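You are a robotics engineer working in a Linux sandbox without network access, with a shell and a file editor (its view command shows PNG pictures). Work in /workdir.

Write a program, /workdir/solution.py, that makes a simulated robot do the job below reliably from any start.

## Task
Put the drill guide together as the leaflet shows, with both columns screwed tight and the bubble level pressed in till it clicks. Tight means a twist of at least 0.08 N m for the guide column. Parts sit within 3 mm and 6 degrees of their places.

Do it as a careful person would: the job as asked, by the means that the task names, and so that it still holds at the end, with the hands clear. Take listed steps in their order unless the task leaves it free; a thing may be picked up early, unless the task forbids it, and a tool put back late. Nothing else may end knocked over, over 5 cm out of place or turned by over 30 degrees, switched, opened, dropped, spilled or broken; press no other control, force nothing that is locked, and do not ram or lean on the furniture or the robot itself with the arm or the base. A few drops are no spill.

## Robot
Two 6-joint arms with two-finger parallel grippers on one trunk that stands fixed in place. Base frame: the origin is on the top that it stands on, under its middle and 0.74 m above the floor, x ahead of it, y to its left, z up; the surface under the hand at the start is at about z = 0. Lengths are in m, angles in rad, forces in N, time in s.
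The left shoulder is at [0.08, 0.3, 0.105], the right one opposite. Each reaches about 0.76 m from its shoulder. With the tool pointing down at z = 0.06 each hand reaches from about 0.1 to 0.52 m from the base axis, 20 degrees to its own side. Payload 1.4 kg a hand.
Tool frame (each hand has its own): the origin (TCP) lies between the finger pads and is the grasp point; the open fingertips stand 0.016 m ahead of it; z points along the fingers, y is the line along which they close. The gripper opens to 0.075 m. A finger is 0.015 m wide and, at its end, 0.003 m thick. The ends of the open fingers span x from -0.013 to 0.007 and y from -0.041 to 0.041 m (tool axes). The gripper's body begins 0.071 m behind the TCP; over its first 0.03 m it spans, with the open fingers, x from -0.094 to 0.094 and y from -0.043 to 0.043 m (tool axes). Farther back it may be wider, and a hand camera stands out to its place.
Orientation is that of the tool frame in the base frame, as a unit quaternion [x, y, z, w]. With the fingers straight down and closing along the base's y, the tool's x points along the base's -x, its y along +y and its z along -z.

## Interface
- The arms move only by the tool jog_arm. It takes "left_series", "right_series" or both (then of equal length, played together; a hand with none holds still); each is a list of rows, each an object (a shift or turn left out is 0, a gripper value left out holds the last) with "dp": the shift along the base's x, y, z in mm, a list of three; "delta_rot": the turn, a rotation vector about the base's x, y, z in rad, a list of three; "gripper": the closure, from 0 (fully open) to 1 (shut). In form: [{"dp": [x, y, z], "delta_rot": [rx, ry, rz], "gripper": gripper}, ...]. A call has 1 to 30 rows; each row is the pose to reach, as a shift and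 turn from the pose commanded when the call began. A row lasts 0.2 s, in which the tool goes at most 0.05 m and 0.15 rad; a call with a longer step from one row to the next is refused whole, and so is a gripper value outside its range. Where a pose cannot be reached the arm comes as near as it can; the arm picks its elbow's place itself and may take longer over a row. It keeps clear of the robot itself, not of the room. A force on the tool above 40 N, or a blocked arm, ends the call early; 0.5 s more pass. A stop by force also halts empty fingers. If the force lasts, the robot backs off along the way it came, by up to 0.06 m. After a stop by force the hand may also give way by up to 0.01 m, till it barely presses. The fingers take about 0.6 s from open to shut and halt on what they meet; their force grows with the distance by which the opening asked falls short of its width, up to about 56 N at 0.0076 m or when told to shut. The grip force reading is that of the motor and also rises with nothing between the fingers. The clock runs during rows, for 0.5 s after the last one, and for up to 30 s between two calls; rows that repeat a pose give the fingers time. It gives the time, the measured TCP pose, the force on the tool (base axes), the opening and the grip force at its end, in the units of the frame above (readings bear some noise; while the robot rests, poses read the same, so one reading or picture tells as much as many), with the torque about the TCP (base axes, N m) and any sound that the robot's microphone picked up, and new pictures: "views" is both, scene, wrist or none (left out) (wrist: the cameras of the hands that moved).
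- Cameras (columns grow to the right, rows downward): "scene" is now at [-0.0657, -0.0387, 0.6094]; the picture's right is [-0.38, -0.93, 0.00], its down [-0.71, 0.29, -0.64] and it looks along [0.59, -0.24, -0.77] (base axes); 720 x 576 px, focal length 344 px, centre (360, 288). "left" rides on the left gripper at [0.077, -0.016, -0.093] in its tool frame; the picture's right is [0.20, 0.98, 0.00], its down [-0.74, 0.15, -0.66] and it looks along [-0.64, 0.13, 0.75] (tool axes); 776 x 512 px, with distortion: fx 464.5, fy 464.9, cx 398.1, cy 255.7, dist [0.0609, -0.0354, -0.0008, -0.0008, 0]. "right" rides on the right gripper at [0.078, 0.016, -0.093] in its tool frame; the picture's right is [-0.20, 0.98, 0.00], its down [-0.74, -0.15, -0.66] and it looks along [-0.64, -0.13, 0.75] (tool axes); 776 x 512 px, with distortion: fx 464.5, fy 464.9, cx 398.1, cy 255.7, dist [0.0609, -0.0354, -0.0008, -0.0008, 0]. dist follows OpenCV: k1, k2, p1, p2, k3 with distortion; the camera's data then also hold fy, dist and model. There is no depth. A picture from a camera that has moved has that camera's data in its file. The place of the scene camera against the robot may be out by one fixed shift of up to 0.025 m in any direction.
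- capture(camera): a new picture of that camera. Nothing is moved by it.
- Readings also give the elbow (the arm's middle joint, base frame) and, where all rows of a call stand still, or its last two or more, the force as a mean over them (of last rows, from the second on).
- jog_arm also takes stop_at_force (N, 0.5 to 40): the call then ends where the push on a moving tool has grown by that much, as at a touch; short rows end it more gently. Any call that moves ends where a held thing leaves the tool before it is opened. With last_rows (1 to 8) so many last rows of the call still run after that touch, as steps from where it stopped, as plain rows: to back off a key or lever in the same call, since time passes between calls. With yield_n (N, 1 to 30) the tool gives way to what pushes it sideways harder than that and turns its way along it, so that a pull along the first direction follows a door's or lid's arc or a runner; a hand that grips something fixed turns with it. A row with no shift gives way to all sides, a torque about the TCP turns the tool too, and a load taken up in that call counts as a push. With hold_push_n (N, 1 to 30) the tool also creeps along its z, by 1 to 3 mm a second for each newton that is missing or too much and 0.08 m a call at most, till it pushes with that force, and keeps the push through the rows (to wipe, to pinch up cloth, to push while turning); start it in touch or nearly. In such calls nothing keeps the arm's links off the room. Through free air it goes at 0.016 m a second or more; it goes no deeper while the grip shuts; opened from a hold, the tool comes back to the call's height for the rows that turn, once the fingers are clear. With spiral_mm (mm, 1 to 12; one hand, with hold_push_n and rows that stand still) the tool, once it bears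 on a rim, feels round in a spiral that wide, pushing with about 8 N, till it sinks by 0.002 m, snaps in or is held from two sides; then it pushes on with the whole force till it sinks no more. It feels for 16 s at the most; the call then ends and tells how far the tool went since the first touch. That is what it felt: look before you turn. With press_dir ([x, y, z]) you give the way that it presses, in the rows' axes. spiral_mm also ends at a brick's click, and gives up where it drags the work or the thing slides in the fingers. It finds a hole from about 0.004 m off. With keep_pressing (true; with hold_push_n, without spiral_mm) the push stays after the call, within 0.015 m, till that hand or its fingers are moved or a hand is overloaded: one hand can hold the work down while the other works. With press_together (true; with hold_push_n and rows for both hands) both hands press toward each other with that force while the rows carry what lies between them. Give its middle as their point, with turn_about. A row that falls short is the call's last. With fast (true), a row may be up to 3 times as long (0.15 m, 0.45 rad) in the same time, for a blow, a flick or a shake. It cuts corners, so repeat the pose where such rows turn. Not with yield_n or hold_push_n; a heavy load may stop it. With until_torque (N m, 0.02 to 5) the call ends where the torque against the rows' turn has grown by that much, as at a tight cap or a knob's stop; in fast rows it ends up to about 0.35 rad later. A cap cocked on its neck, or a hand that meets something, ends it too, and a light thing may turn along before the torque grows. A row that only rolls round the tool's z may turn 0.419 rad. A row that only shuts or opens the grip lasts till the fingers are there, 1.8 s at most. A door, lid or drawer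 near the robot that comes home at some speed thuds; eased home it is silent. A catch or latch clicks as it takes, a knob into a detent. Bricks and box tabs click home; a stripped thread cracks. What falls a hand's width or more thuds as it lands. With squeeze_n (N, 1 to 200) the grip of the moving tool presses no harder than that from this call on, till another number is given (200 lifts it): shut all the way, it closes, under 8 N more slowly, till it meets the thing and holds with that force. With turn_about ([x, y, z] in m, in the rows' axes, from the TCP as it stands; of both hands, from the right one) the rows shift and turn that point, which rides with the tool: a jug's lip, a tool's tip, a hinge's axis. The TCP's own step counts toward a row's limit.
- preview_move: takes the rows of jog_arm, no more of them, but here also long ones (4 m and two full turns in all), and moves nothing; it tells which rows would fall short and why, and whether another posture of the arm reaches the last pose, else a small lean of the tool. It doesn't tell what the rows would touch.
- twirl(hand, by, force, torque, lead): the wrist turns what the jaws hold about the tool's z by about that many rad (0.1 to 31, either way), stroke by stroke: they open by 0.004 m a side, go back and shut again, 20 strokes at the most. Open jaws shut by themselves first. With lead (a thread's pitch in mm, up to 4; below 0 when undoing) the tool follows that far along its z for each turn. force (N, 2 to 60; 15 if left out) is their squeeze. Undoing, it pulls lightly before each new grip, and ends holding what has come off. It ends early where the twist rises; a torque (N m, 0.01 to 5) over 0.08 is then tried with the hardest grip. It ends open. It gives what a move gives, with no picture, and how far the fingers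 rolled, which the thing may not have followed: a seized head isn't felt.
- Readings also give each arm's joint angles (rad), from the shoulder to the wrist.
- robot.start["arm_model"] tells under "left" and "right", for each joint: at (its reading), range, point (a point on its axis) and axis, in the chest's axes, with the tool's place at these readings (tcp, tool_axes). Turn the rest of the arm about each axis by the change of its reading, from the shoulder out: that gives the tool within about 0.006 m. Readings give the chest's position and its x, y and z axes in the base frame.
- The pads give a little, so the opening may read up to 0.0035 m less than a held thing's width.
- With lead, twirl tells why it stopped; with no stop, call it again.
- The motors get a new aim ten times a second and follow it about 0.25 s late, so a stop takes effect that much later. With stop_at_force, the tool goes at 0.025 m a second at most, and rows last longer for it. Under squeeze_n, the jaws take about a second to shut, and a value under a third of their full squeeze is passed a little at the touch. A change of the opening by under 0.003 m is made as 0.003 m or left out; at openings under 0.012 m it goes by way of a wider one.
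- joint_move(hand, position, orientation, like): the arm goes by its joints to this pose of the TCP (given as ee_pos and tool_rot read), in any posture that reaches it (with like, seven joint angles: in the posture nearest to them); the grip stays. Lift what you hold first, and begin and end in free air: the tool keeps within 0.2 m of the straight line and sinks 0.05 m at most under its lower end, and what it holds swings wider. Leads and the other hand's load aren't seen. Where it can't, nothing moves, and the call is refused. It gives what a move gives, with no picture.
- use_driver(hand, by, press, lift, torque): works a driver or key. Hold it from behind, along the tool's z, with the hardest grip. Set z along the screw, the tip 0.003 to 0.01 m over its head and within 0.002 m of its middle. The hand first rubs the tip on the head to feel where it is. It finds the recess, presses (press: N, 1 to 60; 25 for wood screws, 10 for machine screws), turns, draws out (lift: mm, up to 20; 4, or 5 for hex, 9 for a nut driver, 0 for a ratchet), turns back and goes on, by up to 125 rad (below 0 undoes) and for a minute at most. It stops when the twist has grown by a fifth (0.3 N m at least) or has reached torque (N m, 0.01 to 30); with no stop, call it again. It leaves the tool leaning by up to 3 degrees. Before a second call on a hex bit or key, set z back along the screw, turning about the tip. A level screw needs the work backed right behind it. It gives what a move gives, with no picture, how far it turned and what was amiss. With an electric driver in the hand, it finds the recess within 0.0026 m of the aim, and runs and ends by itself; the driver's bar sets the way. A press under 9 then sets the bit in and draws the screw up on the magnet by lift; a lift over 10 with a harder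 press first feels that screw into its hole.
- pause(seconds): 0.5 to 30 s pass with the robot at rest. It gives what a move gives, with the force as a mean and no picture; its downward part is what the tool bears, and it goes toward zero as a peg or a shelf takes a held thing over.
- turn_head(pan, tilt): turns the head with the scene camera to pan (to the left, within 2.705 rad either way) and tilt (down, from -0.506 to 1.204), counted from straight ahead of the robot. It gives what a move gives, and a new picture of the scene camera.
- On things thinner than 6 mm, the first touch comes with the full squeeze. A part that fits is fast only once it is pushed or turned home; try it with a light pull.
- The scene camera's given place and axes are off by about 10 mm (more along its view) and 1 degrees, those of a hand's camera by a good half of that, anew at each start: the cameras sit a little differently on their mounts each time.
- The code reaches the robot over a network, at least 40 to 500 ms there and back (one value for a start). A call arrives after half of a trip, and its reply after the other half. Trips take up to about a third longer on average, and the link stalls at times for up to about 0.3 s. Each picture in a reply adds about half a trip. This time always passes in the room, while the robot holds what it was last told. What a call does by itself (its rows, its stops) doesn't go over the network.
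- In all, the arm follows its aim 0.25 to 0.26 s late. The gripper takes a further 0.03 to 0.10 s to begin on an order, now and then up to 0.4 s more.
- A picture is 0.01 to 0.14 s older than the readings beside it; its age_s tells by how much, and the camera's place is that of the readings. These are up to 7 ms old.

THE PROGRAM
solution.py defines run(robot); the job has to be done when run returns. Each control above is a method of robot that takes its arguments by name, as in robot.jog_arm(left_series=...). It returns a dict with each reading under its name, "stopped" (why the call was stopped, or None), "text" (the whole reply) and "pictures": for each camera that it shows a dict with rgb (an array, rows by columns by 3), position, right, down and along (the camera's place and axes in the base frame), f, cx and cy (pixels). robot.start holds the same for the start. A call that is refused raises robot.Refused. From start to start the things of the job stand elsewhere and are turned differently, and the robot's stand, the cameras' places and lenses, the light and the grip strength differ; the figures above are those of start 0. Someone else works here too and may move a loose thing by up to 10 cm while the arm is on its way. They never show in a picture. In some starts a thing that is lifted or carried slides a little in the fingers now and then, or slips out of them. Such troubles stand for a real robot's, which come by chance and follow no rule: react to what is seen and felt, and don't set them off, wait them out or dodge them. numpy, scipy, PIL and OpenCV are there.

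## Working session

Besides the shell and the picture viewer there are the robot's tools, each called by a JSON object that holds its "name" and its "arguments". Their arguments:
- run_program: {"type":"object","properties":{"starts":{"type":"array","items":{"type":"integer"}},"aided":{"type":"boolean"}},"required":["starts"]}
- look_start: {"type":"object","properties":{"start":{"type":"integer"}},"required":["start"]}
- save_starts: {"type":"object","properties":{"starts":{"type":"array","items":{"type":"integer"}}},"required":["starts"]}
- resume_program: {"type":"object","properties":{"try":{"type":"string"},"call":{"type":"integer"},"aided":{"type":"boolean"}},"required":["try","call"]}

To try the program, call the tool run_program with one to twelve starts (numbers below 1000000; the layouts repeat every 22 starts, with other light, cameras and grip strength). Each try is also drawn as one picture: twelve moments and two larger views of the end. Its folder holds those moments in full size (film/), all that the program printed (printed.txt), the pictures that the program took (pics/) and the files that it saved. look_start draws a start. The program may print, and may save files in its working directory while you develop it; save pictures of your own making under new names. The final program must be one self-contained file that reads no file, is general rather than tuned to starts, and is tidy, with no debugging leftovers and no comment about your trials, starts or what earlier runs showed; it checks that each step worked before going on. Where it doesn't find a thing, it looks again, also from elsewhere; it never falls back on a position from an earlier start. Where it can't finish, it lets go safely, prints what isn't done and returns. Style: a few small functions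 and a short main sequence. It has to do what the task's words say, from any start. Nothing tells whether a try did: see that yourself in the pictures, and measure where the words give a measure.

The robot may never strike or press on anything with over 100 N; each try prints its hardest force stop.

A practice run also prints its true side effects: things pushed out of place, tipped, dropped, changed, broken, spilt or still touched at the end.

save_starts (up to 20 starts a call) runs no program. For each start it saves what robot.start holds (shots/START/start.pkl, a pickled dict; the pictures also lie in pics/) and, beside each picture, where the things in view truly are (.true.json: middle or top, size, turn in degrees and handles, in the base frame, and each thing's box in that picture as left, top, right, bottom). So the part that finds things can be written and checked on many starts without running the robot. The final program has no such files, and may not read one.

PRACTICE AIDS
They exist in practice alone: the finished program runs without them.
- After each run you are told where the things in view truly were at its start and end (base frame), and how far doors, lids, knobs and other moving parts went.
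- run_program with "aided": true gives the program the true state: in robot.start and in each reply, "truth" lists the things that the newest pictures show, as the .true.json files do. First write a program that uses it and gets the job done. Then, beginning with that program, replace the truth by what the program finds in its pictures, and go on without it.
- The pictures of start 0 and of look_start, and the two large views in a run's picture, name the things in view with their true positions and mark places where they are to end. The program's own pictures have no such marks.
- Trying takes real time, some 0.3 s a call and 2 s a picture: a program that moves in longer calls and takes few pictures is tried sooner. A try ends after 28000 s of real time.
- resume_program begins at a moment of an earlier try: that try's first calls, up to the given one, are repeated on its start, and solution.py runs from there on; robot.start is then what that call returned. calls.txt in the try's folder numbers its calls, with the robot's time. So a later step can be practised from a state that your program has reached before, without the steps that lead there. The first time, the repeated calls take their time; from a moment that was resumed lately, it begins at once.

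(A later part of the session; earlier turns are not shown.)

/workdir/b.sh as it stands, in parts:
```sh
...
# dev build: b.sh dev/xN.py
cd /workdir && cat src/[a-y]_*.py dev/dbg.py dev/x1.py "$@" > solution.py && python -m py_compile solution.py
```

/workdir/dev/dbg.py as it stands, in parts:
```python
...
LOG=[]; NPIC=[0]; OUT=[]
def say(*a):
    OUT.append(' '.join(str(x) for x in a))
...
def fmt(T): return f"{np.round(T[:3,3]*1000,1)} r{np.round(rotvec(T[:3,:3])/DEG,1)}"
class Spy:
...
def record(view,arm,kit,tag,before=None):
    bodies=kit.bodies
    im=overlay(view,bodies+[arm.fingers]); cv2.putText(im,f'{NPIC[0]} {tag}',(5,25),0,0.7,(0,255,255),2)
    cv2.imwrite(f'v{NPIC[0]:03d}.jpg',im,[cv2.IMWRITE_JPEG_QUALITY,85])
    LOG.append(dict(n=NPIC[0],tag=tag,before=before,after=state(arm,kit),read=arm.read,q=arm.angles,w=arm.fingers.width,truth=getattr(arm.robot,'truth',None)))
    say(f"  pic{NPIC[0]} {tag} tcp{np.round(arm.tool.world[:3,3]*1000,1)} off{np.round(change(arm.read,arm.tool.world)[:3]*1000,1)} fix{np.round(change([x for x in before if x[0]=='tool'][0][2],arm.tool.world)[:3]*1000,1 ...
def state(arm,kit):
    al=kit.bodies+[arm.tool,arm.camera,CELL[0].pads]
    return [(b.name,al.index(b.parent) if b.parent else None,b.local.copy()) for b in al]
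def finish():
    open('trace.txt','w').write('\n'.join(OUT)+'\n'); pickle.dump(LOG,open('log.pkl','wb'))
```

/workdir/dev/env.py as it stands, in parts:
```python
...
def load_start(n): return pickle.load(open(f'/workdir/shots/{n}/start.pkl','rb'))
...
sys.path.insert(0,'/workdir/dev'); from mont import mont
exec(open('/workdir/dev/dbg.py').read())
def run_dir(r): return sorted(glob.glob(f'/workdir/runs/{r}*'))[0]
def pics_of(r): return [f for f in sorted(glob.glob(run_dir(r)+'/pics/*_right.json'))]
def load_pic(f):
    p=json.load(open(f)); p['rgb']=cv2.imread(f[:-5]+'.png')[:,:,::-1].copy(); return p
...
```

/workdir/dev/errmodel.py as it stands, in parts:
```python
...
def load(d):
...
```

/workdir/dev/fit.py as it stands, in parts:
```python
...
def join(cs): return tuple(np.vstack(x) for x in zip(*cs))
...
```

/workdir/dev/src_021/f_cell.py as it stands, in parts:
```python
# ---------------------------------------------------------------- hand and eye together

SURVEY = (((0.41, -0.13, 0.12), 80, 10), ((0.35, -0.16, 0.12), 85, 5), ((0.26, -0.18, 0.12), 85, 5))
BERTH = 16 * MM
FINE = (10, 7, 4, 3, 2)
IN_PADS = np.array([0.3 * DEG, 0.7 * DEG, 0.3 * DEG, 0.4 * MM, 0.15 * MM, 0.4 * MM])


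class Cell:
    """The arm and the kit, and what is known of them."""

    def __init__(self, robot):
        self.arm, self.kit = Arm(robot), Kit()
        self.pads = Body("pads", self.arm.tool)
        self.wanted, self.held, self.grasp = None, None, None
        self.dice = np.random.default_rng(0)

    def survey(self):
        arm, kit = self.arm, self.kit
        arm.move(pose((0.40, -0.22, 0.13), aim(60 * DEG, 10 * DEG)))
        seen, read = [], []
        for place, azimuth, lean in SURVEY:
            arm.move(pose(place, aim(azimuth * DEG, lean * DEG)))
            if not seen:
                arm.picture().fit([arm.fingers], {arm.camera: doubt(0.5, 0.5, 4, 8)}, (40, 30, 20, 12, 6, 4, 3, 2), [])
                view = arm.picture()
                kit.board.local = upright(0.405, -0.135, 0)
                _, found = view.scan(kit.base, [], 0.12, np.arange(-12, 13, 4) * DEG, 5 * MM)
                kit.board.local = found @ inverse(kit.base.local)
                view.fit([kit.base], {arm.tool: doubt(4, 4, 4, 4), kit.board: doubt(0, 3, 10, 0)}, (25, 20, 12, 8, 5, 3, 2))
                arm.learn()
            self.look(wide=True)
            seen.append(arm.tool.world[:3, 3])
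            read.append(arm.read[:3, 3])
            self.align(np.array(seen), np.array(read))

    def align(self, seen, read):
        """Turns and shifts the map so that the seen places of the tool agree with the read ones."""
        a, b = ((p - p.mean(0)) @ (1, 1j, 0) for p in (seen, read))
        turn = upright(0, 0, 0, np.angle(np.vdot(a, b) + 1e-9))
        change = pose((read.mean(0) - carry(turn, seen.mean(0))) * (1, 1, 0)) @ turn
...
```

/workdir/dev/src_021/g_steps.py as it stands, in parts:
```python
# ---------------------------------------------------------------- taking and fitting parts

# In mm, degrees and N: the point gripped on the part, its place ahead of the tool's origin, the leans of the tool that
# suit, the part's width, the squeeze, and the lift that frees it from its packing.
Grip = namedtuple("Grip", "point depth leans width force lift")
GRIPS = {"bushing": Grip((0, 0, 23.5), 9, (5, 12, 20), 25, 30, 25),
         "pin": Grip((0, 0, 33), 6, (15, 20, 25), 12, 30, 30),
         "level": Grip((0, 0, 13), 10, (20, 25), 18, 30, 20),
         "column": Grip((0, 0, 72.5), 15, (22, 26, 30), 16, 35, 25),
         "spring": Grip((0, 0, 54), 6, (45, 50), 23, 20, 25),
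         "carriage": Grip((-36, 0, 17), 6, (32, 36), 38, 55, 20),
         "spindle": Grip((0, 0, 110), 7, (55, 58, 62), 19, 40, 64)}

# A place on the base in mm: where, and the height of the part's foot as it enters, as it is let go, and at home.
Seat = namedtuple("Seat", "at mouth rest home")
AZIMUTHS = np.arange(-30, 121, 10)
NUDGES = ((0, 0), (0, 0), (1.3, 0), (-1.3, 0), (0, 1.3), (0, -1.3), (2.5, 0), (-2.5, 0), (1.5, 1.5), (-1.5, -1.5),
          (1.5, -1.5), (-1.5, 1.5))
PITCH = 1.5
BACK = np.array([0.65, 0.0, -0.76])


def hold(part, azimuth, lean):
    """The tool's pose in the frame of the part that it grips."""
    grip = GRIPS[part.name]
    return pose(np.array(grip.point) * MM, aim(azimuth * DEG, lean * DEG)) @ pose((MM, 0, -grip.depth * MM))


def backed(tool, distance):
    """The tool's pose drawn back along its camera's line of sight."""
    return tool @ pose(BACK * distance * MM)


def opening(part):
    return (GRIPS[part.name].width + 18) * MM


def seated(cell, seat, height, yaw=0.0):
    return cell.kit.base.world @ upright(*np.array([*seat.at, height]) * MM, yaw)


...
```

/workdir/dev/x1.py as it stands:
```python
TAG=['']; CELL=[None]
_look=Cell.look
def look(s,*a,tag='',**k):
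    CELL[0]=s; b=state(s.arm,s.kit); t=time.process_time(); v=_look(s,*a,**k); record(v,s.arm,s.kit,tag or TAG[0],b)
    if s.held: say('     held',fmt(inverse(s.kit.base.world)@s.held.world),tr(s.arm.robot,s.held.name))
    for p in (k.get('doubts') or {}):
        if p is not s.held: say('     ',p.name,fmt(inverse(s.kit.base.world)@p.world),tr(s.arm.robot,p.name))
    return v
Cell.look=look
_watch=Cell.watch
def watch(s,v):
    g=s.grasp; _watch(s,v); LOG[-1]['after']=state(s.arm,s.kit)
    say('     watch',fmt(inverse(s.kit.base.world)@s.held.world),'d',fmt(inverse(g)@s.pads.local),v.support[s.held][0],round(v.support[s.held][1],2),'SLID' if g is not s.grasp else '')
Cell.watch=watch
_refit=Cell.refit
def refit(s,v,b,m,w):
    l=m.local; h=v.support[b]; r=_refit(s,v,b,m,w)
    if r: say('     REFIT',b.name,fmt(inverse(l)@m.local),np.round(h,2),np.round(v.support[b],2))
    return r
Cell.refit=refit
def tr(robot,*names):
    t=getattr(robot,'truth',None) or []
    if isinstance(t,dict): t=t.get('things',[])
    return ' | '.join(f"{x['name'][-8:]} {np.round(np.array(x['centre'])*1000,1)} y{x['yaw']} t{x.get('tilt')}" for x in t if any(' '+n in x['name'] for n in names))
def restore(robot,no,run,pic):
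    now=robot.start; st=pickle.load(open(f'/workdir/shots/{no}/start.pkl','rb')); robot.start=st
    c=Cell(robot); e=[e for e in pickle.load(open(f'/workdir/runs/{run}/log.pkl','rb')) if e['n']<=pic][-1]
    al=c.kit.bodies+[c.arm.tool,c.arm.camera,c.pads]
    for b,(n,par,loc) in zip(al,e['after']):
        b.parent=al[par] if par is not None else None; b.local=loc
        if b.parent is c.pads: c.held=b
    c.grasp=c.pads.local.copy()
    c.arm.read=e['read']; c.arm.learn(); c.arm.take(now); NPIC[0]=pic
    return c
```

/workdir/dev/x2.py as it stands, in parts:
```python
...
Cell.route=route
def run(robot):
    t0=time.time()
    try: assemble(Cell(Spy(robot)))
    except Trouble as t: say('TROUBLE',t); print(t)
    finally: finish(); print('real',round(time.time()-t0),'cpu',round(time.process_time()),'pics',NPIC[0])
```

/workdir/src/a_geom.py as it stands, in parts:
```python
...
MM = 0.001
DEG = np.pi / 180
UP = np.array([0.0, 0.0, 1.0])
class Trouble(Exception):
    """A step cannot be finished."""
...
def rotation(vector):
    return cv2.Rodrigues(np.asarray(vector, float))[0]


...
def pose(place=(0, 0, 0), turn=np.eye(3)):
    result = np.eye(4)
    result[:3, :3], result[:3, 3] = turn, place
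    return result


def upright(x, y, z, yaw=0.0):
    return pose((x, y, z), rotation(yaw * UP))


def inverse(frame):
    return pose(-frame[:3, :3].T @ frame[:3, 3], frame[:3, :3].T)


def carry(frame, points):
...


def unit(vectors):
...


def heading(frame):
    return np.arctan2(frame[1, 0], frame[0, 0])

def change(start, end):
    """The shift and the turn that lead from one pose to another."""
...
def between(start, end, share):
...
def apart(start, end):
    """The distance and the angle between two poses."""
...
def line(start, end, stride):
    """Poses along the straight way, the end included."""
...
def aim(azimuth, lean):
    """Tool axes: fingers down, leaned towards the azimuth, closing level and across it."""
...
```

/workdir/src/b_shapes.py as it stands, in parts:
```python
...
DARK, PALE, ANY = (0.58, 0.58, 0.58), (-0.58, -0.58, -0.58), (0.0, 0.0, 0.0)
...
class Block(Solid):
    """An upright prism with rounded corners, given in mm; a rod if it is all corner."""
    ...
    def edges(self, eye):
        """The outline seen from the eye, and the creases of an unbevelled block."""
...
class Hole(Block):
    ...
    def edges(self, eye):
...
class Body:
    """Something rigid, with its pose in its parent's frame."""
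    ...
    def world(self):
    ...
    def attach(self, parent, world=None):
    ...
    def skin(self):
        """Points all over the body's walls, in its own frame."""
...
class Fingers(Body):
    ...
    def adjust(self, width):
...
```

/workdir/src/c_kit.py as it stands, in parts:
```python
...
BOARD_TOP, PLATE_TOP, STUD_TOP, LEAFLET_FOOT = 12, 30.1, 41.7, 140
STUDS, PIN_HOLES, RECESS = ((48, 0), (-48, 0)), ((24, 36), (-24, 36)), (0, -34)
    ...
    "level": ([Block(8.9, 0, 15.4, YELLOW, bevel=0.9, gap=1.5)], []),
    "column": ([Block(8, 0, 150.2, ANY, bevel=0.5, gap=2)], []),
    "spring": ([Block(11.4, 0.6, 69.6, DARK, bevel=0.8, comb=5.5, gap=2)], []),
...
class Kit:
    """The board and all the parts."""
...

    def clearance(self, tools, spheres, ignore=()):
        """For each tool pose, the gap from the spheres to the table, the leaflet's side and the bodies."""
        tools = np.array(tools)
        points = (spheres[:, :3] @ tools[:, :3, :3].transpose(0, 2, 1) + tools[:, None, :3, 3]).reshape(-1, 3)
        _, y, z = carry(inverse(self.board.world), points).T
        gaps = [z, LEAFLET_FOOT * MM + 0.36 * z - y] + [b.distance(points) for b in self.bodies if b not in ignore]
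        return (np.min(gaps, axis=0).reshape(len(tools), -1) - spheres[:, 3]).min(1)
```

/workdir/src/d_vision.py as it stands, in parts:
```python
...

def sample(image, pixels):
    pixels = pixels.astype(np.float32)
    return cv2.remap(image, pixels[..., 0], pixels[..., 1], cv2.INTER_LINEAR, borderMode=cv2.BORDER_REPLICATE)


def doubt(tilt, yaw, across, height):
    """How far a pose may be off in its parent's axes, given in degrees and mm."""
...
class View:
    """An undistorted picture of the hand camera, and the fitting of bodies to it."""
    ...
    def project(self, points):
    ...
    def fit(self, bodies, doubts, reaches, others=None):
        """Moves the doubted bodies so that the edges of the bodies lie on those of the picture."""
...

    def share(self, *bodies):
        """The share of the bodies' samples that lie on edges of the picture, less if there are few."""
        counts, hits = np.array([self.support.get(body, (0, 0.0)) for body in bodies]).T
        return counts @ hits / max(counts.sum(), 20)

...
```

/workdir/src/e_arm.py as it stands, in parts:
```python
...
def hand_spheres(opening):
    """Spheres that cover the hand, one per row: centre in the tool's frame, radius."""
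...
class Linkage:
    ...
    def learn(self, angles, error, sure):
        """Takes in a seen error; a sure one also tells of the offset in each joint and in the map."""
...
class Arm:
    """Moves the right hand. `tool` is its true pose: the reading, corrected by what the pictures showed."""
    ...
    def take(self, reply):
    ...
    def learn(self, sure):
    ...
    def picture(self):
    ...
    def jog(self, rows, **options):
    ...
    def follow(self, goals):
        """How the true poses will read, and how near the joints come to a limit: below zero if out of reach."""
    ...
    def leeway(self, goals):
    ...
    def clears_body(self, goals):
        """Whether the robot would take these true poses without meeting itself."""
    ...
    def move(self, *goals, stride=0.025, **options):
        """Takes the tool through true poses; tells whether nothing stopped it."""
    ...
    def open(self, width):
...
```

View /tmp/m.png

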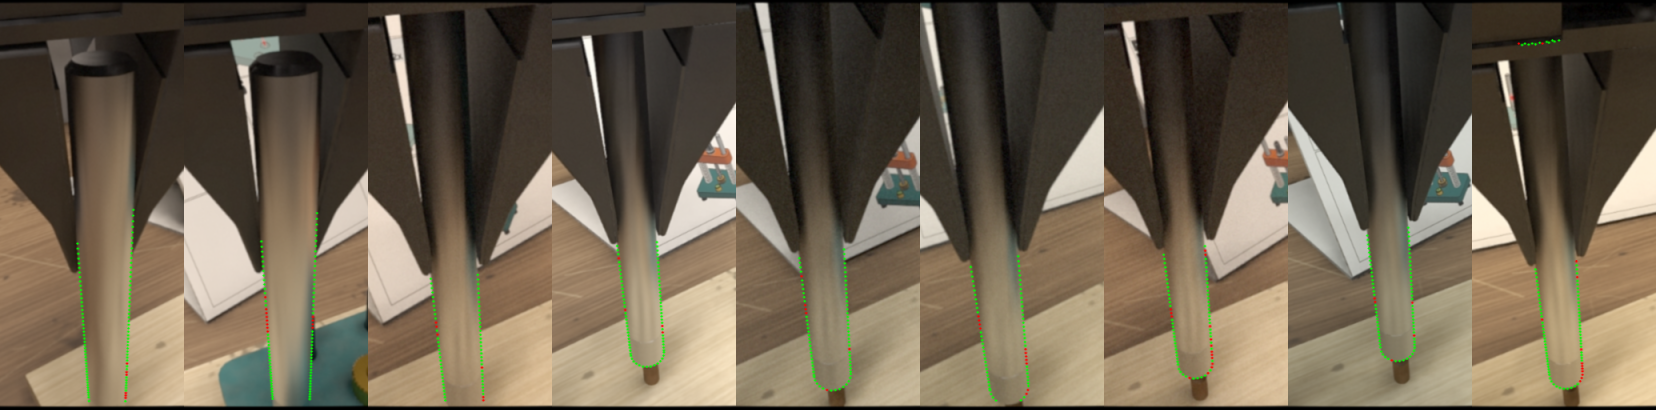

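```bash
cd /workdir && python - <<'EOF'
def sub(f,a,b):
    s=open(f).read(); assert s.count(a)==1,(f,a,s.count(a)); open(f,'w').write(s.replace(a,b))
sub('src/c_kit.py','''"column": ([Block(8, 0, 150.2, ANY, bevel=0.5, gap=2)], []),''','''"column": ([Block(8, 0, 148.4, ANY, gap=2), Block(6.3, 148.4, 150.2, ANY, gap=2)], []),''')
sub('src/c_kit.py','''    def clearance(self''','''    def floor(self, points):
        """The height of the table, the board or the base's plate under each point."""
        heights = np.zeros(len(points))
        for body in self.bodies[:2]:
            slab, local = body.blocks[0], carry(inverse(body.world), points) * (1, 1, 0)
            heights[slab.distance(local + slab.high * UP) < 1e-6] = body.world[2, 3] + slab.high
        return heights

    def clearance(self''')
s=open('src/d_vision.py').read()
s=s.replace('''def sample(image''','''WIDE, FINE = (24, 16), (10, 7, 4, 3, 2)


def sample(image''')
i=s.index('    def share(self')
s=s[:i]+'''    def tally(self, bodies):
        """How many of the bodies' samples were in sight in the last fit, and the share that lay on edges."""
        counts, shares = np.array([self.support.get(body, (0, 0.0)) for body in bodies]).T
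        return counts.sum(), counts @ shares / max(counts.sum(), 1)

    def shows(self, bodies, share, count=15):
        return (np.array(self.tally(bodies)) >= (count, share)).all()

    def merit(self, bodies):
        count, share = self.tally(bodies)
        return count * (share - 0.7)

    def refit(self, bodies, mover, wide, shifts, others, count):
        """Fits afresh with the mover shifted in each way, and keeps a fit that the picture bears out clearly better."""
        first = best = self.merit(bodies) + 0.1 * self.tally(bodies)[0], mover.local, dict(self.support)
        for shift in shifts:
            mover.local = pose(shift) @ first[1]
            self.fit(bodies, {mover: wide}, WIDE + FINE, others)
            if self.merit(bodies) > best[0] and self.shows(bodies, 0.62, count):
                best = self.merit(bodies), mover.local, dict(self.support)
        _, mover.local, self.support = best
        return best is not first

    def open_ground(self, known):
        """Where the picture shows neither the fingers nor any known thing, apart from the flat tops."""
        mask = np.zeros_like(self.clear)
        for body in known:
            for block in body.blocks[body.name in ("board", "base"):]:
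                corners = np.r_[block.rim + block.low * UP, block.rim + block.high * UP]
                corners = carry(inverse(self.camera.world) @ body.world, corners)
                if corners[:, 2].min() > 0.02:
                    cv2.fillConvexPoly(mask, cv2.convexHull(np.int32(self.project(corners))), 1)
        return self.clear * (1 - cv2.dilate(mask, np.ones((5, 5))))

    def scan(self, body, stances, spots, known, step):
        """The body in each stance on the spots where its outline parts the colours well, with scores, best first."""
        shade = cv2.GaussianBlur(np.log(self.rgb + 12), (0, 0), 1.5)
        eye, to_camera, ground = self.camera.world[:3, 3], inverse(self.camera.world), self.open_ground(known)
        spots = spots[sample(self.frame, self.project(carry(to_camera, spots))[None])[0] > 0]
        tiles, found = np.round(spots[:, :2] / 0.04), []
        for tile in np.unique(tiles, axis=0):
            near = spots[(tiles == tile).all(1)]
            for stance in stances:
                rows = body.edges(carry(inverse(stance), eye - near.mean(0)))
                rows = rows[(rows[:, 9:12] == body.blocks[0].tint).all(1)]
                rows = rows[::max(1, len(rows) // 50)]
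                points, along = carry(stance, rows[:, :3]), rows[:, 3:6] @ stance[:3, :3].T
                across = unit(np.cross(along, points + near.mean(0) - eye))
                across *= np.sign((across * (rows[:, 6:9] @ stance[:3, :3].T)).sum(1))[:, None]
                inside, outside = (self.project(carry(to_camera, points + side * step * across + near[:, None]))
                                   for side in (-0.8, 0.8))
                seen = sample(ground, inside) * sample(ground, outside)
                contrast = sample(shade, outside) - sample(shade, inside)
                gain = contrast @ rows[0, 9:12] if rows[0, 9:12].any() else np.linalg.norm(contrast, axis=2)
                score = (np.clip(gain / 0.35, -0.5, 1) * seen).sum(1) / (0.6 * seen.sum(1) + 0.4 * len(rows))
                found.append((score.max(), pose(near[score.argmax()]) @ stance))
        return sorted(found, key=lambda option: -option[0])


'''
open('src/d_vision.py','w').write(s)

open('src/f_cell.py','w').write('''# ---------------------------------------------------------------- hand and eye together

BERTH = 16 * MM
STAR = np.r_[np.zeros((1, 3)), np.eye(3), -np.eye(3)]

# How far a part may shift along and turn about the tool's axes while it is held fast, and when it has slid.
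HELD_FAST = np.r_[np.array([0.4, 0.15, 0.4]) * MM, np.array([0.3, 0.7, 0.3]) * DEG]
SLID = np.r_[np.array([3.5, 0.25, 3.5]) * MM, np.array([0.5, 6, 0.5]) * DEG]


class Cell:
    """The arm and the kit, and what is known of them."""

    def __init__(self, robot):
        self.arm, self.kit = Arm(robot), Kit()
        self.pads = Body("pads", self.arm.tool)
        self.wanted, self.held, self.grasp = None, None, None
        self.strays = set()
        self.dice = np.random.default_rng(0)

    def look(self, wide=False, doubts=()):
        """Takes a picture and brings the hand, the base, the wanted part and the doubted ones into line with it."""
        arm, kit = self.arm, self.kit
        view = arm.picture()
        scenery = [body for body in kit.bodies if body is not self.held]
        movable = [body for body in scenery if body in (kit.base, self.wanted) and body.parent is kit.board]
        loose = {body: doubt(1, 2, 1, 0.5) if body in self.strays else doubt(0, 0.5, 0.7, 0) for body in movable}
        loose[arm.tool] = doubt(0.8, 0.8, 4, 3) if wide else doubt(0.6, 0.6, 2, 2)
        loose.update(doubts)
        if wide:
            view.fit(scenery, {arm.tool: loose[arm.tool]}, WIDE, kit.bodies)
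        view.fit(scenery, loose, FINE, kit.bodies)
        if not view.shows(scenery, 0.68):
            view.refit(scenery, arm.tool, doubt(1, 1, 4, 4), 8 * MM * STAR, kit.bodies, 80)
        for body in movable:
            count = 60 if body is kit.base else 20
            if not view.shows([body], 0.55) and view.refit([body], body, doubt(0, 5, 6, 0), STAR[:1], kit.bodies, count):
                view.fit(scenery, loose, FINE, kit.bodies)
        arm.learn(sure=view.shows(scenery, 0.68, 120))
        if self.held:
            self.watch(view, wide)
        return view

    def watch(self, view, wide):
        """Finds how the part lies in the fingers now, as it may have turned or slid."""
        self.pads.local = self.grasp
        view.fit([self.held], {self.pads: HELD_FAST}, FINE, self.kit.bodies)
        if wide or not view.shows([self.held], 0.7):
            spare = carry(self.held.world, self.held.skin())[:, 2].max() - self.arm.tool.world[2, 3] + 10 * MM
            drops = np.outer(np.arange(0, max(spare * wide, MM), 6 * MM), -self.arm.tool.world[2, :3])
            if view.refit([self.held], self.pads, SLID, drops, self.kit.bodies, 20):
                self.grasp = self.pads.local

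    def clasp(self, part, point, across):
        """Ties a part to the hand, with its gripped point midway between the pads and square to them."""
        local = inverse(self.arm.tool.world) @ part.world
        self.grasp = self.pads.local = pose(carry(local, point) * (1, 0, 1))
        square = rotation(np.cross(local[:3, :3] @ across, (0, 1, 0))) @ local[:3, :3]
        self.held, part.parent, part.local = part, self.pads, pose(-square @ point, square)

    def in_hand(self):
        return inverse(self.arm.tool.world) @ self.held.world

    def spheres(self):
        """Spheres that cover the hand and what it holds."""
        spheres = hand_spheres(self.arm.fingers.width)
        if self.held:
            return np.r_[spheres, np.pad(carry(self.in_hand(), self.held.skin()), ((0, 0), (0, 1)))]
        return spheres

    def near(self, tool, spread):
        """A random pose near the given one, mostly higher and nearer to the arm."""
        upright_load = self.held and self.held.world[2, 2] > 0.9
        lean = 0 if upright_load else self.dice.uniform(-2, 6) * spread
        turn = rotation(self.dice.normal(0, 5 * spread) * UP) @ tool[:3, :3] @ rotation((0, -lean, 0))
        return pose(tool[:3, 3] + self.dice.normal((-0.3, -0.5, 0.6), 1.0) * spread, turn)

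    def route(self, goal):
        """A way to the goal that is in reach and gives everything a berth, grown from both ends."""
        spheres, ends = self.spheres(), np.array([self.arm.tool.world, goal])
        gaps = self.kit.clearance(ends, spheres, [self.held])

        def free(start, end):
            poses = np.array(line(start, end, 0.008))
            away = np.linalg.norm(poses[:, None, :3, 3] - ends[:, :3, 3], axis=2)
            need = np.minimum(BERTH, (gaps - MM + 0.15 * away).min(1))
            return (self.kit.clearance(poses, spheres, [self.held]) >= need).all() and self.arm.leeway(poses[::-2]) > 0.02

        trees, sample = ([[ends[0]]], [[ends[1]]]), goal
        for count in range(600):
            ways = [min(tree, key=lambda way: np.dot(apart(way[-1], sample), (1, 0.1))) for tree in trees]
            links = [free(way[-1], sample) for way in ways]
            if all(links):
                way, short = ways[0] + [sample] + ways[1][::-1], [ends[0]]
                while len(way) > 1:
                    way = way[next((k for k in range(len(way) - 1, 1, -1) if free(way[0], way[k])), 1):]
                    short.append(way[0])
                return short[1:]
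            for tree, way, link in zip(trees, ways, links):
                tree += [way + [sample]] * int(link)
            start, end = (tree[self.dice.integers(len(tree))][-1] for tree in trees)
            sample = self.near(between(start, end, self.dice.choice([0, 0.3, 0.5, 0.7, 1])), min(0.05, 0.02 + count * MM))
        raise Trouble("no clear way was found")

    def travel(self, goal):
        for waypoint in self.route(goal):
            if not self.arm.move(waypoint):
                raise Trouble("the arm was stopped on its way")
        return self.look(wide=True)

    def ease(self, tools, opening, ignore):
        """How well tool poses suit, from 1 at best to below 0: by reach and by the room round the hand."""
        reach = self.arm.leeway(tools) / 0.25
        if reach < 0:
            return -9
        spheres = hand_spheres(opening)
        spheres[spheres[:, 2] > -15 * MM, 3] -= 10 * MM
        return min(1, reach, self.kit.clearance(tools, spheres, ignore).min() / (12 * MM))


''')

open('src/g_find.py','w').write('''# ---------------------------------------------------------------- finding things

SURVEY = (((0.41, -0.13, 0.12), 80, 10), ((0.35, -0.16, 0.12), 85, 5), ((0.26, -0.18, 0.12), 85, 5))


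def grid(middle, span, step):
    ticks = np.arange(-int(span / step), int(span / step) + 1) * step
    return middle + np.stack(np.meshgrid(ticks, ticks, [0.0]), -1).reshape(-1, 3)


def survey(cell):
    """Fits the camera's mount to the fingers, finds the board by the base, and looks along it."""
    arm, kit = cell.arm, cell.kit
    poses = [pose(place, aim(azimuth * DEG, lean * DEG)) for place, azimuth, lean in SURVEY]
    arm.move(pose((0.40, -0.22, 0.13), aim(60 * DEG, 10 * DEG)), poses[0])
    arm.picture().fit([arm.fingers], {arm.camera: doubt(0.5, 0.5, 6, 6)}, (40, 30) + WIDE + FINE, [])
    view = arm.picture()
    stances = [upright(0, 0, 0, yaw * DEG) for yaw in range(-12, 13, 4)]
    spots = grid(np.array([0.405, -0.105, BOARD_TOP * MM]), 0.12, 5 * MM)
    kit.board.local = view.scan(kit.base, stances, spots, [], 5 * MM)[0][1] @ inverse(kit.base.local)
    view.fit([kit.base], {arm.tool: doubt(4, 4, 4, 4), kit.board: doubt(0, 3, 10, 0)}, WIDE + FINE)
    arm.learn(sure=False)
    for tool in poses:
        arm.move(tool)
        cell.look(wide=True)


def vantage(cell, point, azimuth=80):
    """A free pose from which the camera sees the point beyond the fingertips, looking about along the azimuth."""
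    options = []
    for turn in (0, 20, -20, 45, -45, 70, -70):
        for height, lean in ((0.12, 0), (0.13, 10), (0.15, 20), (0.18, 30), (0.22, 40)):
            turned = aim((azimuth + turn) * DEG, lean * DEG)
            sight = turned @ (-0.42, 0, 0.91)
            back = (height + turned[2] @ cell.arm.camera.local[:3, 3] - point[2]) / sight[2]
            tool = pose(point + back * sight - turned @ cell.arm.camera.local[:3, 3], turned)
            room = cell.kit.clearance([tool], cell.spheres(), [cell.held])[0] / 0.025
            options.append((min(1, cell.arm.leeway([tool]) / 0.15, room) - abs(turn) / 150 - lean / 100, tool))
    return max(options, key=lambda option: option[0])[1]


''')

open('src/h_steps.py','w').write('''# ---------------------------------------------------------------- taking and fitting parts

# In mm, degrees and N: the point gripped on the part, its place ahead of the tool's origin, the leans of the tool that
# suit, the part's width, the squeeze, the lift that frees it from its packing, and where it is gripped when it lies.
Grip = namedtuple("Grip", "point depth leans width force lift lying")
GRIPS = {"bushing": Grip((0, 0, 23.5), 9, (5, 12, 20), 25, 30, 25, 22),
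         "pin": Grip((0, 0, 33), 6, (15, 20, 25), 12, 30, 30, 28),
         "level": Grip((0, 0, 13), 10, (20, 25), 18, 30, 20, 11),
         "column": Grip((0, 0, 72.5), 15, (22, 26, 30), 16, 35, 25, 55),
         "spring": Grip((0, 0, 54), 6, (45, 50), 23, 20, 25, 50),
         "carriage": Grip((-36, 0, 17), 6, (32, 36), 38, 55, 20, None),
         "spindle": Grip((0, 0, 110), 7, (55, 58, 62), 19, 40, 64, 110)}

# A place in the base's frame, in mm: where, the height of the part's foot as it enters, as it is let go and at home,
# and the part's axes there if they matter.
Seat = namedtuple("Seat", "at mouth rest home turn", defaults=[None])
AZIMUTHS = np.arange(-30, 121, 10)
NUDGES = ((0, 0), (0, 0), (0, 1.3), (0, -1.3), (1.3, 0), (-1.3, 0), (0, 2.5), (0, -2.5), (1.5, 1.5), (-1.5, -1.5),
          (1.5, -1.5), (-1.5, 1.5))
HOVER = 18
PITCH = 1.5
BACK = np.array([0.65, 0.0, -0.76])


def hold(grip, azimuth, lean):
    """The tool's pose in the frame of the part that it grips."""
    return pose(np.array(grip.point) * MM, aim(azimuth * DEG, lean * DEG)) @ pose((MM, 0, -grip.depth * MM))


def backed(tool, distance):
    """The tool's pose drawn back along its camera's line of sight."""
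    return tool @ pose(BACK * distance * MM)


def opening(part):
    return (GRIPS[part.name].width + 18) * MM


def holds(cell, part):
    return abs(cell.arm.fingers.width / MM - GRIPS[part.name].width) < 4


def check_hold(cell, part):
    if not holds(cell, part):
        raise Trouble(f"the {part.name} is not in the hand")


def seated(cell, seat, height):
    return cell.kit.base.world @ pose(np.array([*seat.at, height]) * MM, np.eye(3) if seat.turn is None else seat.turn)


def placing(cell, seat, height):
    """The tool's pose that puts the held part at that height on the seat's axis."""
    return seated(cell, seat, height) @ inverse(cell.in_hand())


def foot(cell, part):
    """Where the part's foot is in the base's frame, in mm."""
    return carry(inverse(cell.kit.base.world), part.world[:3, 3]) / MM


def best_turn(cell, part, grasp, seat):
    """How well the grasp suits at the seat, and the seat turned so that the hand has most room."""
    axis = seated(cell, seat, 100)[None, :3, 3]
    around = [body for body in cell.kit.bodies if body is part or body.name == "column" and body.distance(axis) < 0]
    options = []
    for azimuth in AZIMUTHS if seat.turn is None else [75]:
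        turn = rotation((azimuth * DEG - np.arctan2(grasp[1, 2], grasp[0, 2])) * UP)
        turned = seat._replace(turn=turn) if seat.turn is None else seat
        above, down = (seated(cell, turned, height) @ grasp for height in (seat.mouth + HOVER, seat.rest))
        ease = cell.ease([above, down, backed(down, 25), backed(down, 50)], opening(part), around)
        options.append((ease - 0.005 * abs(azimuth - 75), turned))
    return max(options, key=lambda option: option[0])


def best_grasp(cell, part, seat):
    """The hold on the part that suits best, both where it is and at its seat."""
    grip, options = GRIPS[part.name], []
    for rank, lean in enumerate(grip.leans):
        there = best_turn(cell, part, hold(grip, 0, lean), seat)[0]
        for azimuth in [0] if part.name == "carriage" else AZIMUTHS - heading(part.world) / DEG:
            tool = part.world @ hold(grip, azimuth, lean)
            way = [backed(tool, 45), backed(tool, 22), tool, pose(grip.lift * MM * UP) @ tool]
            here = cell.ease(way, opening(part), [part]) - 0.002 * abs(azimuth - 75)
            options.append((min(here, there) + 0.2 * here - 0.1 * rank, way))
    for ease, way in sorted(options, key=lambda option: -option[0]):
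        if ease > -0.3 and cell.arm.clears_body(way):
            return grip, inverse(part.world) @ way[2]
    raise Trouble(f"the hand has no room at the {part.name}")


def pick(cell, part, grip, grasp):
    arm = cell.arm
    cell.wanted = part
    arm.open(opening(part))
    cell.travel(backed(part.world @ grasp, 45))
    for distance in (22, 0):
        arm.move(backed(part.world @ grasp, distance), stride=0.012)
        if not cell.look().shows([part], 0.4):
            raise Trouble(f"the {part.name} is not where it was")
    arm.grip(grip.force)
    check_hold(cell, part)
    cell.look(doubts={part: doubt(1, 1, 1, 0.3)})
    cell.clasp(part, np.array(grip.point) * MM, grasp[:3, 1])


def lift(cell, part, height):
    """Raises the part straight up to the height at which it is carried, as far as the arm reaches."""
    arm, rise = cell.arm, GRIPS[part.name].lift
    while rise < height - foot(cell, part)[2]:
        higher = [pose((rise + 10) * MM * UP) @ arm.tool.world]
        if arm.leeway(higher) < 0.12 or cell.kit.clearance(higher, cell.spheres(), [part])[0] < 3 * MM:
            break
        rise += 10
    arm.shift(rise * MM * UP, stride=0.012)
    check_hold(cell, part)
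    cell.look(wide=True)


def centre(cell, part, seat, height):
    """Brings the part's foot over the seat at that height."""
    for share in (1, 0.7, 0.7, 0.7, 0.7, 0.7):
        cell.arm.move(between(cell.arm.tool.world, placing(cell, seat, height), share), stride=0.008)
        check_hold(cell, part)
        cell.look()
        if np.linalg.norm(foot(cell, part)[:2] - seat.at) < 0.6:
            return


def lower(cell, part, seat):
    """Lowers the part till it is down or held up; gives how far the hand trails its command, in mm."""
    height, lag = foot(cell, part)[2], 0
    while height > seat.rest + 0.7 and lag < 6:
        step = 8 - lag if height > seat.mouth - 4 else 20
        target = max(height - step, seat.rest - 1.5)
        free = cell.arm.move(placing(cell, seat, target), stride=0.004, stop_at_force=12)
        check_hold(cell, part)
        cell.look()
        height = foot(cell, part)[2]
        lag = max(0, lag + height - target) if free else 6
    return lag


def gauge(cell, column, seat):
    """Stands the column on the plate beside its stud, which tells how far below the fingers its foot is."""
    beside = seat._replace(at=np.add(seat.at, (0, -18)), mouth=0, rest=0)
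    centre(cell, column, beside, foot(cell, column)[2])
    lag = lower(cell, column, beside)
    slide = (foot(cell, column)[2] - PLATE_TOP) * MM
    cell.grasp = cell.pads.local = pose(-slide * cell.arm.tool.world[2, :3]) @ cell.pads.local
    cell.arm.shift((lag + 18) * MM * UP, stride=0.006)
    cell.look()


def insert(cell, part, seat):
    """Carries the part to its seat and lowers it; where it catches, it is lifted and tried a little to one side."""
    seat = best_turn(cell, part, inverse(cell.in_hand()), seat)[1]
    if part.name == "spindle":
        cell.travel(backed(placing(cell, seat, seat.mouth - 40), 110))
    cell.travel(placing(cell, seat, seat.mouth + HOVER))
    height = seat.mouth
    for count, nudge in enumerate(NUDGES):
        nudged = seat._replace(at=np.add(seat.at, nudge))
        centre(cell, part, nudged, height + 3)
        lag = lower(cell, part, nudged)
        height = foot(cell, part)[2]
        if height < seat.rest + 2:
            return seat
        cell.arm.shift((lag + 10) * MM * UP, stride=0.006)
        cell.look(wide=True)
        if part.name == "column" and count == 0:
            gauge(cell, part, seat)
            height = seat.mouth
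    raise Trouble(f"the {part.name} does not go into its place")


def let_go(cell, part, seat):
    cell.arm.open(opening(part))
    part.attach(cell.kit.base, seated(cell, seat, seat.home))
    cell.held = None


def withdraw(cell, part, loose):
    for distance in (25, 25):
        cell.arm.move(backed(cell.arm.tool.world, distance), stride=0.012)
        view = cell.look(doubts={part: loose})
    return view


def bring(cell, part, seat):
    pick(cell, part, *best_grasp(cell, part, seat))
    lift(cell, part, seat.mouth + HOVER)
    let_go(cell, part, insert(cell, part, seat))


def fit_part(cell, part, seat):
    bring(cell, part, seat)
    withdraw(cell, part, doubt(0.3, 0.3, 0.1, 0.5))


def press_level(cell, level, seat):
    arm = cell.arm
    arm.open(0.003)

    def above(height):
        return pose(seated(cell, seat, seat.home + 15 + height)[:3, 3], aim(75 * DEG, 0)) @ pose((0, 0, -15.5 * MM))

    cell.travel(above(15))
    arm.move(above(4), stride=0.008)
    cell.look()
    arm.move(above(1), stride=0.008)
    for _ in range(10):
        if arm.clicks or not arm.jog([{"dp": [0, 0, -3]}] * 2):
            break
    arm.move(above(20))
    arm.open(0.05)
    level.attach(cell.kit.base, seated(cell, seat, 24.2))
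    cell.look(doubts={level: doubt(0, 0, 0.1, 1)})
    if not arm.clicks:
        raise Trouble("the level did not click")


def gripping(column, azimuth):
    return pose(column.world[:3, 3]) @ hold(GRIPS["column"], azimuth, 28)


def stroke(cell, column, force, sweep, **options):
    """Grips the column, turns it clockwise by the sweep and returns open; tells whether the turn was stopped."""
    arm = cell.arm

    def around(first, last):
        return [gripping(column, azimuth) for azimuth in np.linspace(first, last, 14)]

    now = np.arctan2(*arm.tool.world[1::-1, 2]) / DEG
    arm.move(*around(now, 80)[1 if abs(now - 80) > 15 else -1:])
    cell.look()
    arm.move(gripping(column, 80), stride=0.008)
    arm.grip(force)
    check_hold(cell, column)
    free = arm.move(*around(80, 80 - sweep)[1:], **options)
    arm.open(0.03)
    return not free


def screw(cell, column):
    """Runs the column down its stud, then tightens it till the twist rises twice running."""
    for _ in range(5):
        left = foot(cell, column)[2] - PLATE_TOP
        if left < 0.6:
            break
        for _ in range(int(np.clip(left / PITCH * 4, 2, 14))):
            stroke(cell, column, 15, 90)
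            column.local = column.local @ pose(-PITCH / 4 * MM * UP * (foot(cell, column)[2] > PLATE_TOP))
        cell.arm.move(gripping(column, 30))
        cell.arm.move(backed(gripping(column, 70), 30))
        cell.look(doubts={column: doubt(0, 0, 0, 2)})
    stops = 0
    for _ in range(20):
        stops = stops + 1 if stroke(cell, column, 38, 45, until_torque=0.14) else 0
        if stops == 2:
            break
    withdraw(cell, column, doubt(0, 0, 0, 1))
    if stops < 2 or foot(cell, column)[2] > PLATE_TOP + 1.2:
        raise Trouble("the column is not tight")


def fit_column(cell, column, at):
    bring(cell, column, Seat(at, STUD_TOP, 36, 36))
    screw(cell, column)


def set_aside(cell, carriage):
    bring(cell, carriage, Seat((85, -105), 0, 0, 0, np.eye(3)))
    carriage.attach(cell.kit.board)
    withdraw(cell, carriage, doubt(0, 2, 2, 0))


def assemble(cell):
    parts = cell.kit.parts
    carriage, level = parts["carriage"][0], parts["level"][0]
    survey(cell)
    fit_part(cell, parts["bushing"][0], Seat((0, 0), PLATE_TOP, 15, 15))
    for pin, at in zip(parts["pin"], PIN_HOLES):
        fit_part(cell, pin, Seat(at, PLATE_TOP, 16, 16))
    fit_part(cell, level, Seat(RECESS, PLATE_TOP, 28, 28))
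    press_level(cell, level, Seat(RECESS, PLATE_TOP, 28, 28))
    set_aside(cell, carriage)
    for column, at in zip(parts["column"], STUDS):
        fit_column(cell, column, at)
    for spring, at in zip(parts["spring"], STUDS):
        fit_part(cell, spring, Seat(at, 180, 42, PLATE_TOP))
    fit_part(cell, carriage, Seat((0, 0), 180, 100, 100, np.eye(3)))
    fit_part(cell, parts["spindle"][0], Seat((0, 0), 124, 33, 33))
    cell.travel(pose((0.33, -0.26, 0.15), aim(50 * DEG, 25 * DEG)))
''')
import os; os.remove('src/g_steps.py')

open('dev/x1.py','w').write('''TAG=['']; CELL=[None]
_look=Cell.look
def look(s,wide=False,doubts=(),tag=''):
    CELL[0]=s; b=state(s.arm,s.kit); g=s.grasp; v=_look(s,wide,doubts); record(v,s.arm,s.kit,tag or TAG[0],b)
    if s.held: say('     held',fmt(inverse(s.kit.base.world)@s.held.world),'SLID' if g is not s.grasp else '',tr(s.arm.robot,s.held.name))
    for p in doubts:
        if p is not s.held: say('     ',p.name,fmt(inverse(s.kit.base.world)@p.world),tr(s.arm.robot,p.name))
    return v
Cell.look=look
_refit=View.refit
def refit(v,b,m,*a):
    l=m.local; h=v.tally(b); r=_refit(v,b,m,*a)
    if r: say('     REFIT',m.name,np.round(change(l,m.local)/doubt(1,1,1,1),1),np.round(h,2),np.round(v.tally(b),2))
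    return r
View.refit=refit
def tr(robot,*names):
    t=getattr(robot,'truth',None) or []
    if isinstance(t,dict): t=t.get('things',[])
    return ' | '.join(f"{x['name'][-8:]} {np.round(np.array(x['centre'])*1000,1)} y{x['yaw']} t{x.get('tilt')}" for x in t if any(' '+n in x['name'] for n in names))
def _wrap(name):
    f=globals()[name]
    def g(*a,**k):
        t=time.process_time()
        if not name.startswith('best'): say('==',name,*[x.name if isinstance(x,Body) else x.at for x in a[1:] if isinstance(x,(Body,Seat))]); TAG[0]=name
        try: r=f(*a,**k)
        except Trouble as e: say('   !!',name,e); raise
        if name=='best_grasp' and r is not None: T=a[1].world@r[1]; say('   grasp az',round(np.arctan2(-T[1,0],-T[0,0])/DEG),'lean',round(np.arccos(-r[1][2,2])/DEG),'cpu',round(time.process_time()-t,1))
        if name=='best_turn' and TAG[0]=='insert': say('      yaw',np.round(r[0],2),np.round(heading(pose(turn=r[1].turn))/DEG))
        return r
    globals()[name]=g
for _n in ('pick','lift','insert','gauge','let_go','press_level','screw','best_grasp','best_turn','find','put_down'):
    if _n in globals(): _wrap(_n)
_route=Cell.route
def route(s,goal):
    t=time.process_time(); r=_route(s,goal); say('   route',[np.round(p[:3,3]*1000) for p in r],'cpu',round(time.process_time()-t,1)); return r
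Cell.route=route
def restore(robot,no,run,pic):
    now=robot.start; st=pickle.load(open(f'/workdir/shots/{no}/start.pkl','rb')); robot.start=st
    c=Cell(robot); CELL[0]=c; e=[e for e in pickle.load(open(f'/workdir/runs/{run}/log.pkl','rb')) if e['n']<=pic][-1]
    al=c.kit.all+[c.arm.tool,c.arm.camera,c.pads]
    for b,(n,par,loc) in zip(al,e['after']):
        b.parent=al[par] if par is not None else None; b.local=loc
        if b.parent is c.pads: c.held=b
    c.grasp=c.pads.local.copy(); c.arm.linkage.__dict__.update(e['linkage'])
    c.arm.take(now); NPIC[0]=pic
    return c
''')
sub('dev/dbg.py',"    al=kit.bodies+[arm.tool,arm.camera,CELL[0].pads]","    al=kit.all+[arm.tool,arm.camera,CELL[0].pads]")
sub('dev/dbg.py',"w=arm.fingers.width,","w=arm.fingers.width,linkage=dict(arm.linkage.__dict__),known=[kit.all.index(b) for b in kit.bodies],")
sub('dev/dbg.py',"LOG=[];","_kit=Kit.__init__\ndef _k(s): _kit(s); s.all=list(s.bodies)\nKit.__init__=_k\nLOG=[];")
open('dev/x2.py','w').write('''def run(robot):
    t0=time.time()
    try: assemble(Cell(Spy(robot)))
    except Trouble as t: say('TROUBLE',t); print(t)
    finally: finish(); print('real',round(time.time()-t0),'cpu',round(time.process_time()),'pics',NPIC[0])
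''')
# practice drops: own fault injection, to gather pictures of fallen parts
open('dev/x4.py','w').write('''def run(robot):
    t0=time.time(); c=Cell(Spy(robot)); P=c.kit.parts; a=c.arm
    rng=np.random.default_rng(int(robot.start['pictures']['right']['rgb'].sum()))
    try:
        survey(c)
        jobs=[(P['bushing'][0],Seat((0,0),PLATE_TOP,15,15)),(P['pin'][0],Seat(PIN_HOLES[0],PLATE_TOP,16,16)),(P['level'][0],Seat(RECESS,PLATE_TOP,28,28)),
              (P['column'][0],Seat(STUDS[0],STUD_TOP,36,36)),(P['spring'][1],Seat(STUDS[0],180,42,30)),(P['carriage'][0],Seat((0,0),180,100,100,np.eye(3))),(P['spindle'][0],Seat((0,0),124,33,33))]
        for part,seat in jobs:
            try:
                pick(c,part,*best_grasp(c,part,seat)); lift(c,part,min(seat.mouth+HOVER,rng.uniform(50,110)))
                seat=best_turn(c,part,inverse(c.in_hand()),seat)[1]
                way=c.route(placing(c,seat,seat.mouth+HOVER)); p=line(a.tool.world,way[0],0.025); k=int(rng.integers(1,len(p)+1)) if part.name not in('spring','carriage','spindle') else min(len(p),int(rng.integers(1,4)))
                rows=a.rows(a.read,a.follow(p[:k])[0]); rows[max(0,k-2)]['gripper']=0.3
                a.jog(rows+rows[-1:]); say('DROP',part.name,fmt(part.world))
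            except Trouble as t: say('TROUBLE',t)
            spot=part.world[:3,3]*(1,1,0); c.held=None; part.attach(c.kit.board); c.kit.bodies.remove(part); c.wanted=None
            try:
                a.open(0.075); c.look(tag='here '+part.name); c.travel(vantage(c,spot)); LOG[-1]['tag']='near '+part.name; LOG[-1]['spot']=spot
            except Trouble as t: say('TROUBLE',t)
        TAG[0]='sweep'
        for x,y,az in ((.2,-.1,60),(.2,.03,60),(0,.03,80),(0,-.13,80),(-.2,-.12,80),(-.2,.03,80),(-.05,-.05,0)):
            try: c.travel(vantage(c,carry(c.kit.board.world,(x,y,0)),az))
            except Trouble as t: say('TROUBLE',t)
    except Trouble as t: say('TROUBLE',t); print(t)
    finally: finish(); print('real',round(time.time()-t0),'cpu',round(time.process_time()),'pics',NPIC[0])
''')
EOF
./b.sh dev/x4.py
cat > dev/fake.py <<'EOF'
# a cell without a robot, in the state of a logged picture
exec(open('/workdir/dev/env.py').read())
class Fake:
    class Refused(Exception): pass
    def __init__(s,no): s.start=load_start(no%22)
    def preview_move(s,**k): return {'text':''}
def fake(r,n,which='after'):
    e=[e for e in pickle.load(open(run_dir(r)+'/log.pkl','rb')) if e['n']<=n][-1]
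    c=Cell(Fake(int(run_dir(r).split('start')[-1]))); al=c.kit.all+[c.arm.tool,c.arm.camera,c.pads]
    for b,(nm,par,loc) in zip(al,e[which]):
        b.parent=al[par] if par is not None else None; b.local=loc
        if b.parent is c.pads: c.held=b
    c.grasp=c.pads.local; c.arm.read,c.arm.angles=e['read'],e['q']; c.arm.fingers.adjust(e['w'])
    if 'linkage' in e: c.arm.linkage.__dict__.update(e['linkage']); c.kit.bodies=[c.kit.all[k] for k in e['known']]
    c.arm.learn(False)
    fs=pics_of(r); c.arm.picture=lambda: View(load_pic(fs[n]),c.arm.camera,c.arm.fingers)
    return c,e
EOF
cat > /tmp/t2.py <<'EOF'
exec(open('/workdir/dev/fake.py').read())
for r,n in (('021_start13',58),('021_start21',72),('021_start19',211),('021_start19',223),('021_start2',113),('021_start0',80),('021_start18',75),('021_start18',76)):
    c,e=fake(r,n,'before'); t=time.time(); T=c.arm.tool.world; g=c.grasp; v=c.look(True)
    print(r,n,change(T,c.arm.tool.world)/doubt(1,1,1,1),v.tally([b for b in c.kit.bodies if b is not c.held]),c.held and (c.held.name,v.support[c.held],change(g,c.pads.local)/doubt(1,1,1,1)),round(time.time()-t,1))
c,e=fake('021_start0',5)
for x,y,az in ((.2,-.1,60),(.2,.03,60),(0,.03,80),(0,-.13,80),(-.2,-.12,80),(-.2,.03,80),(-.05,-.05,0)):
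    t=time.time(); T=vantage(c,carry(c.kit.board.world,(x,y,0)),az); print(T[:3,3],np.arctan2(-T[1,0],-T[0,0])/DEG,np.arccos(-T[2,2])/DEG,c.arm.leeway([T]),time.time()-t)
EOF
python /tmp/t2.py
```

```text
021_start13 58 [-5.3  -5.61 -7.84 -2.32  0.99 -1.03] (np.float64(353.0), np.float64(0.9065155807365439)) None 1.2
021_start21 72 [11.2  -0.57  0.93 -2.67 -1.78  0.5 ] (np.float64(824.0), np.float64(0.9235436893203883)) None 2.0
021_start19 211 [-8.07  1.23 -4.5  -2.86  0.2   1.55] (np.float64(500.0), np.float64(0.918)) ('spindle', (98, np.float64(0.8163265306122449)), array([ 0.06, -0.01, -0.1 , -0.03,  0.29,  0.04])) 1.6
021_start19 223 [-6.44  3.98 -0.93  1.1  -0.2  -0.45] (np.float64(276.0), np.float64(0.855072463768116)) ('spindle', (85, np.float64(0.9058823529411765)), array([ 0.67, -0.22, -1.23,  0.19,  3.7 , -0.29])) 1.1
021_start2 113 [-0.83  0.33 -0.44 -0.    0.14  0.28] (np.float64(275.0), np.float64(0.8436363636363636)) ('column', (94, np.float64(0.925531914893617)), array([12.73,  0.01, -3.12, -0.14, -8.3 ,  0.02])) 0.6
021_start0 80 [-2.51 -1.04  2.3   1.14  0.92  0.41] (np.float64(293.0), np.float64(0.9283276450511946)) ('column', (66, np.float64(0.9393939393939394)), array([-0.  ,  0.04, -0.03,  0.03, -0.05, -0.01])) 0.6
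021_start18 75 [-0.41  0.27 -0.55 -0.06  0.03  0.05] (np.float64(427.0), np.float64(0.9297423887587822)) ('column', (77, np.float64(0.922077922077922)), array([-0.11,  0.02, -0.05, -0.04, -0.24,  0.02])) 0.6
021_start18 76 [-2.11 -1.4   2.17  1.36  0.46  0.1 ] (np.float64(332.0), np.float64(0.9036144578313253)) ('column', (77, np.float64(0.948051948051948)), array([-0.08, -0.01, -0.08,  0.01, -0.26, -0.  ])) 0.5
[ 0.45 -0.4   0.18] 40.0 29.99999999999999 0.22543217736857168 0.33031368255615234
[ 0.46 -0.27  0.18] 40.0 29.99999999999999 0.42102491048454604 0.31926608085632324
[ 0.42 -0.17  0.13] 80.0 10.000000000000012 0.1997600365307739 0.18115830421447754
[ 0.41 -0.29  0.12] 80.0 0.0 0.2056300914121878 0.19462871551513672
[ 0.21 -0.27  0.12] 80.0 0.0 0.18071525811736322 0.1673121452331543
[ 0.22 -0.15  0.13] 80.0 10.000000000000012 0.32057866010776137 0.12843894958496094
[ 0.33 -0.19  0.12] -0.0 0.0 0.2351661549963029 0.13311481475830078
```

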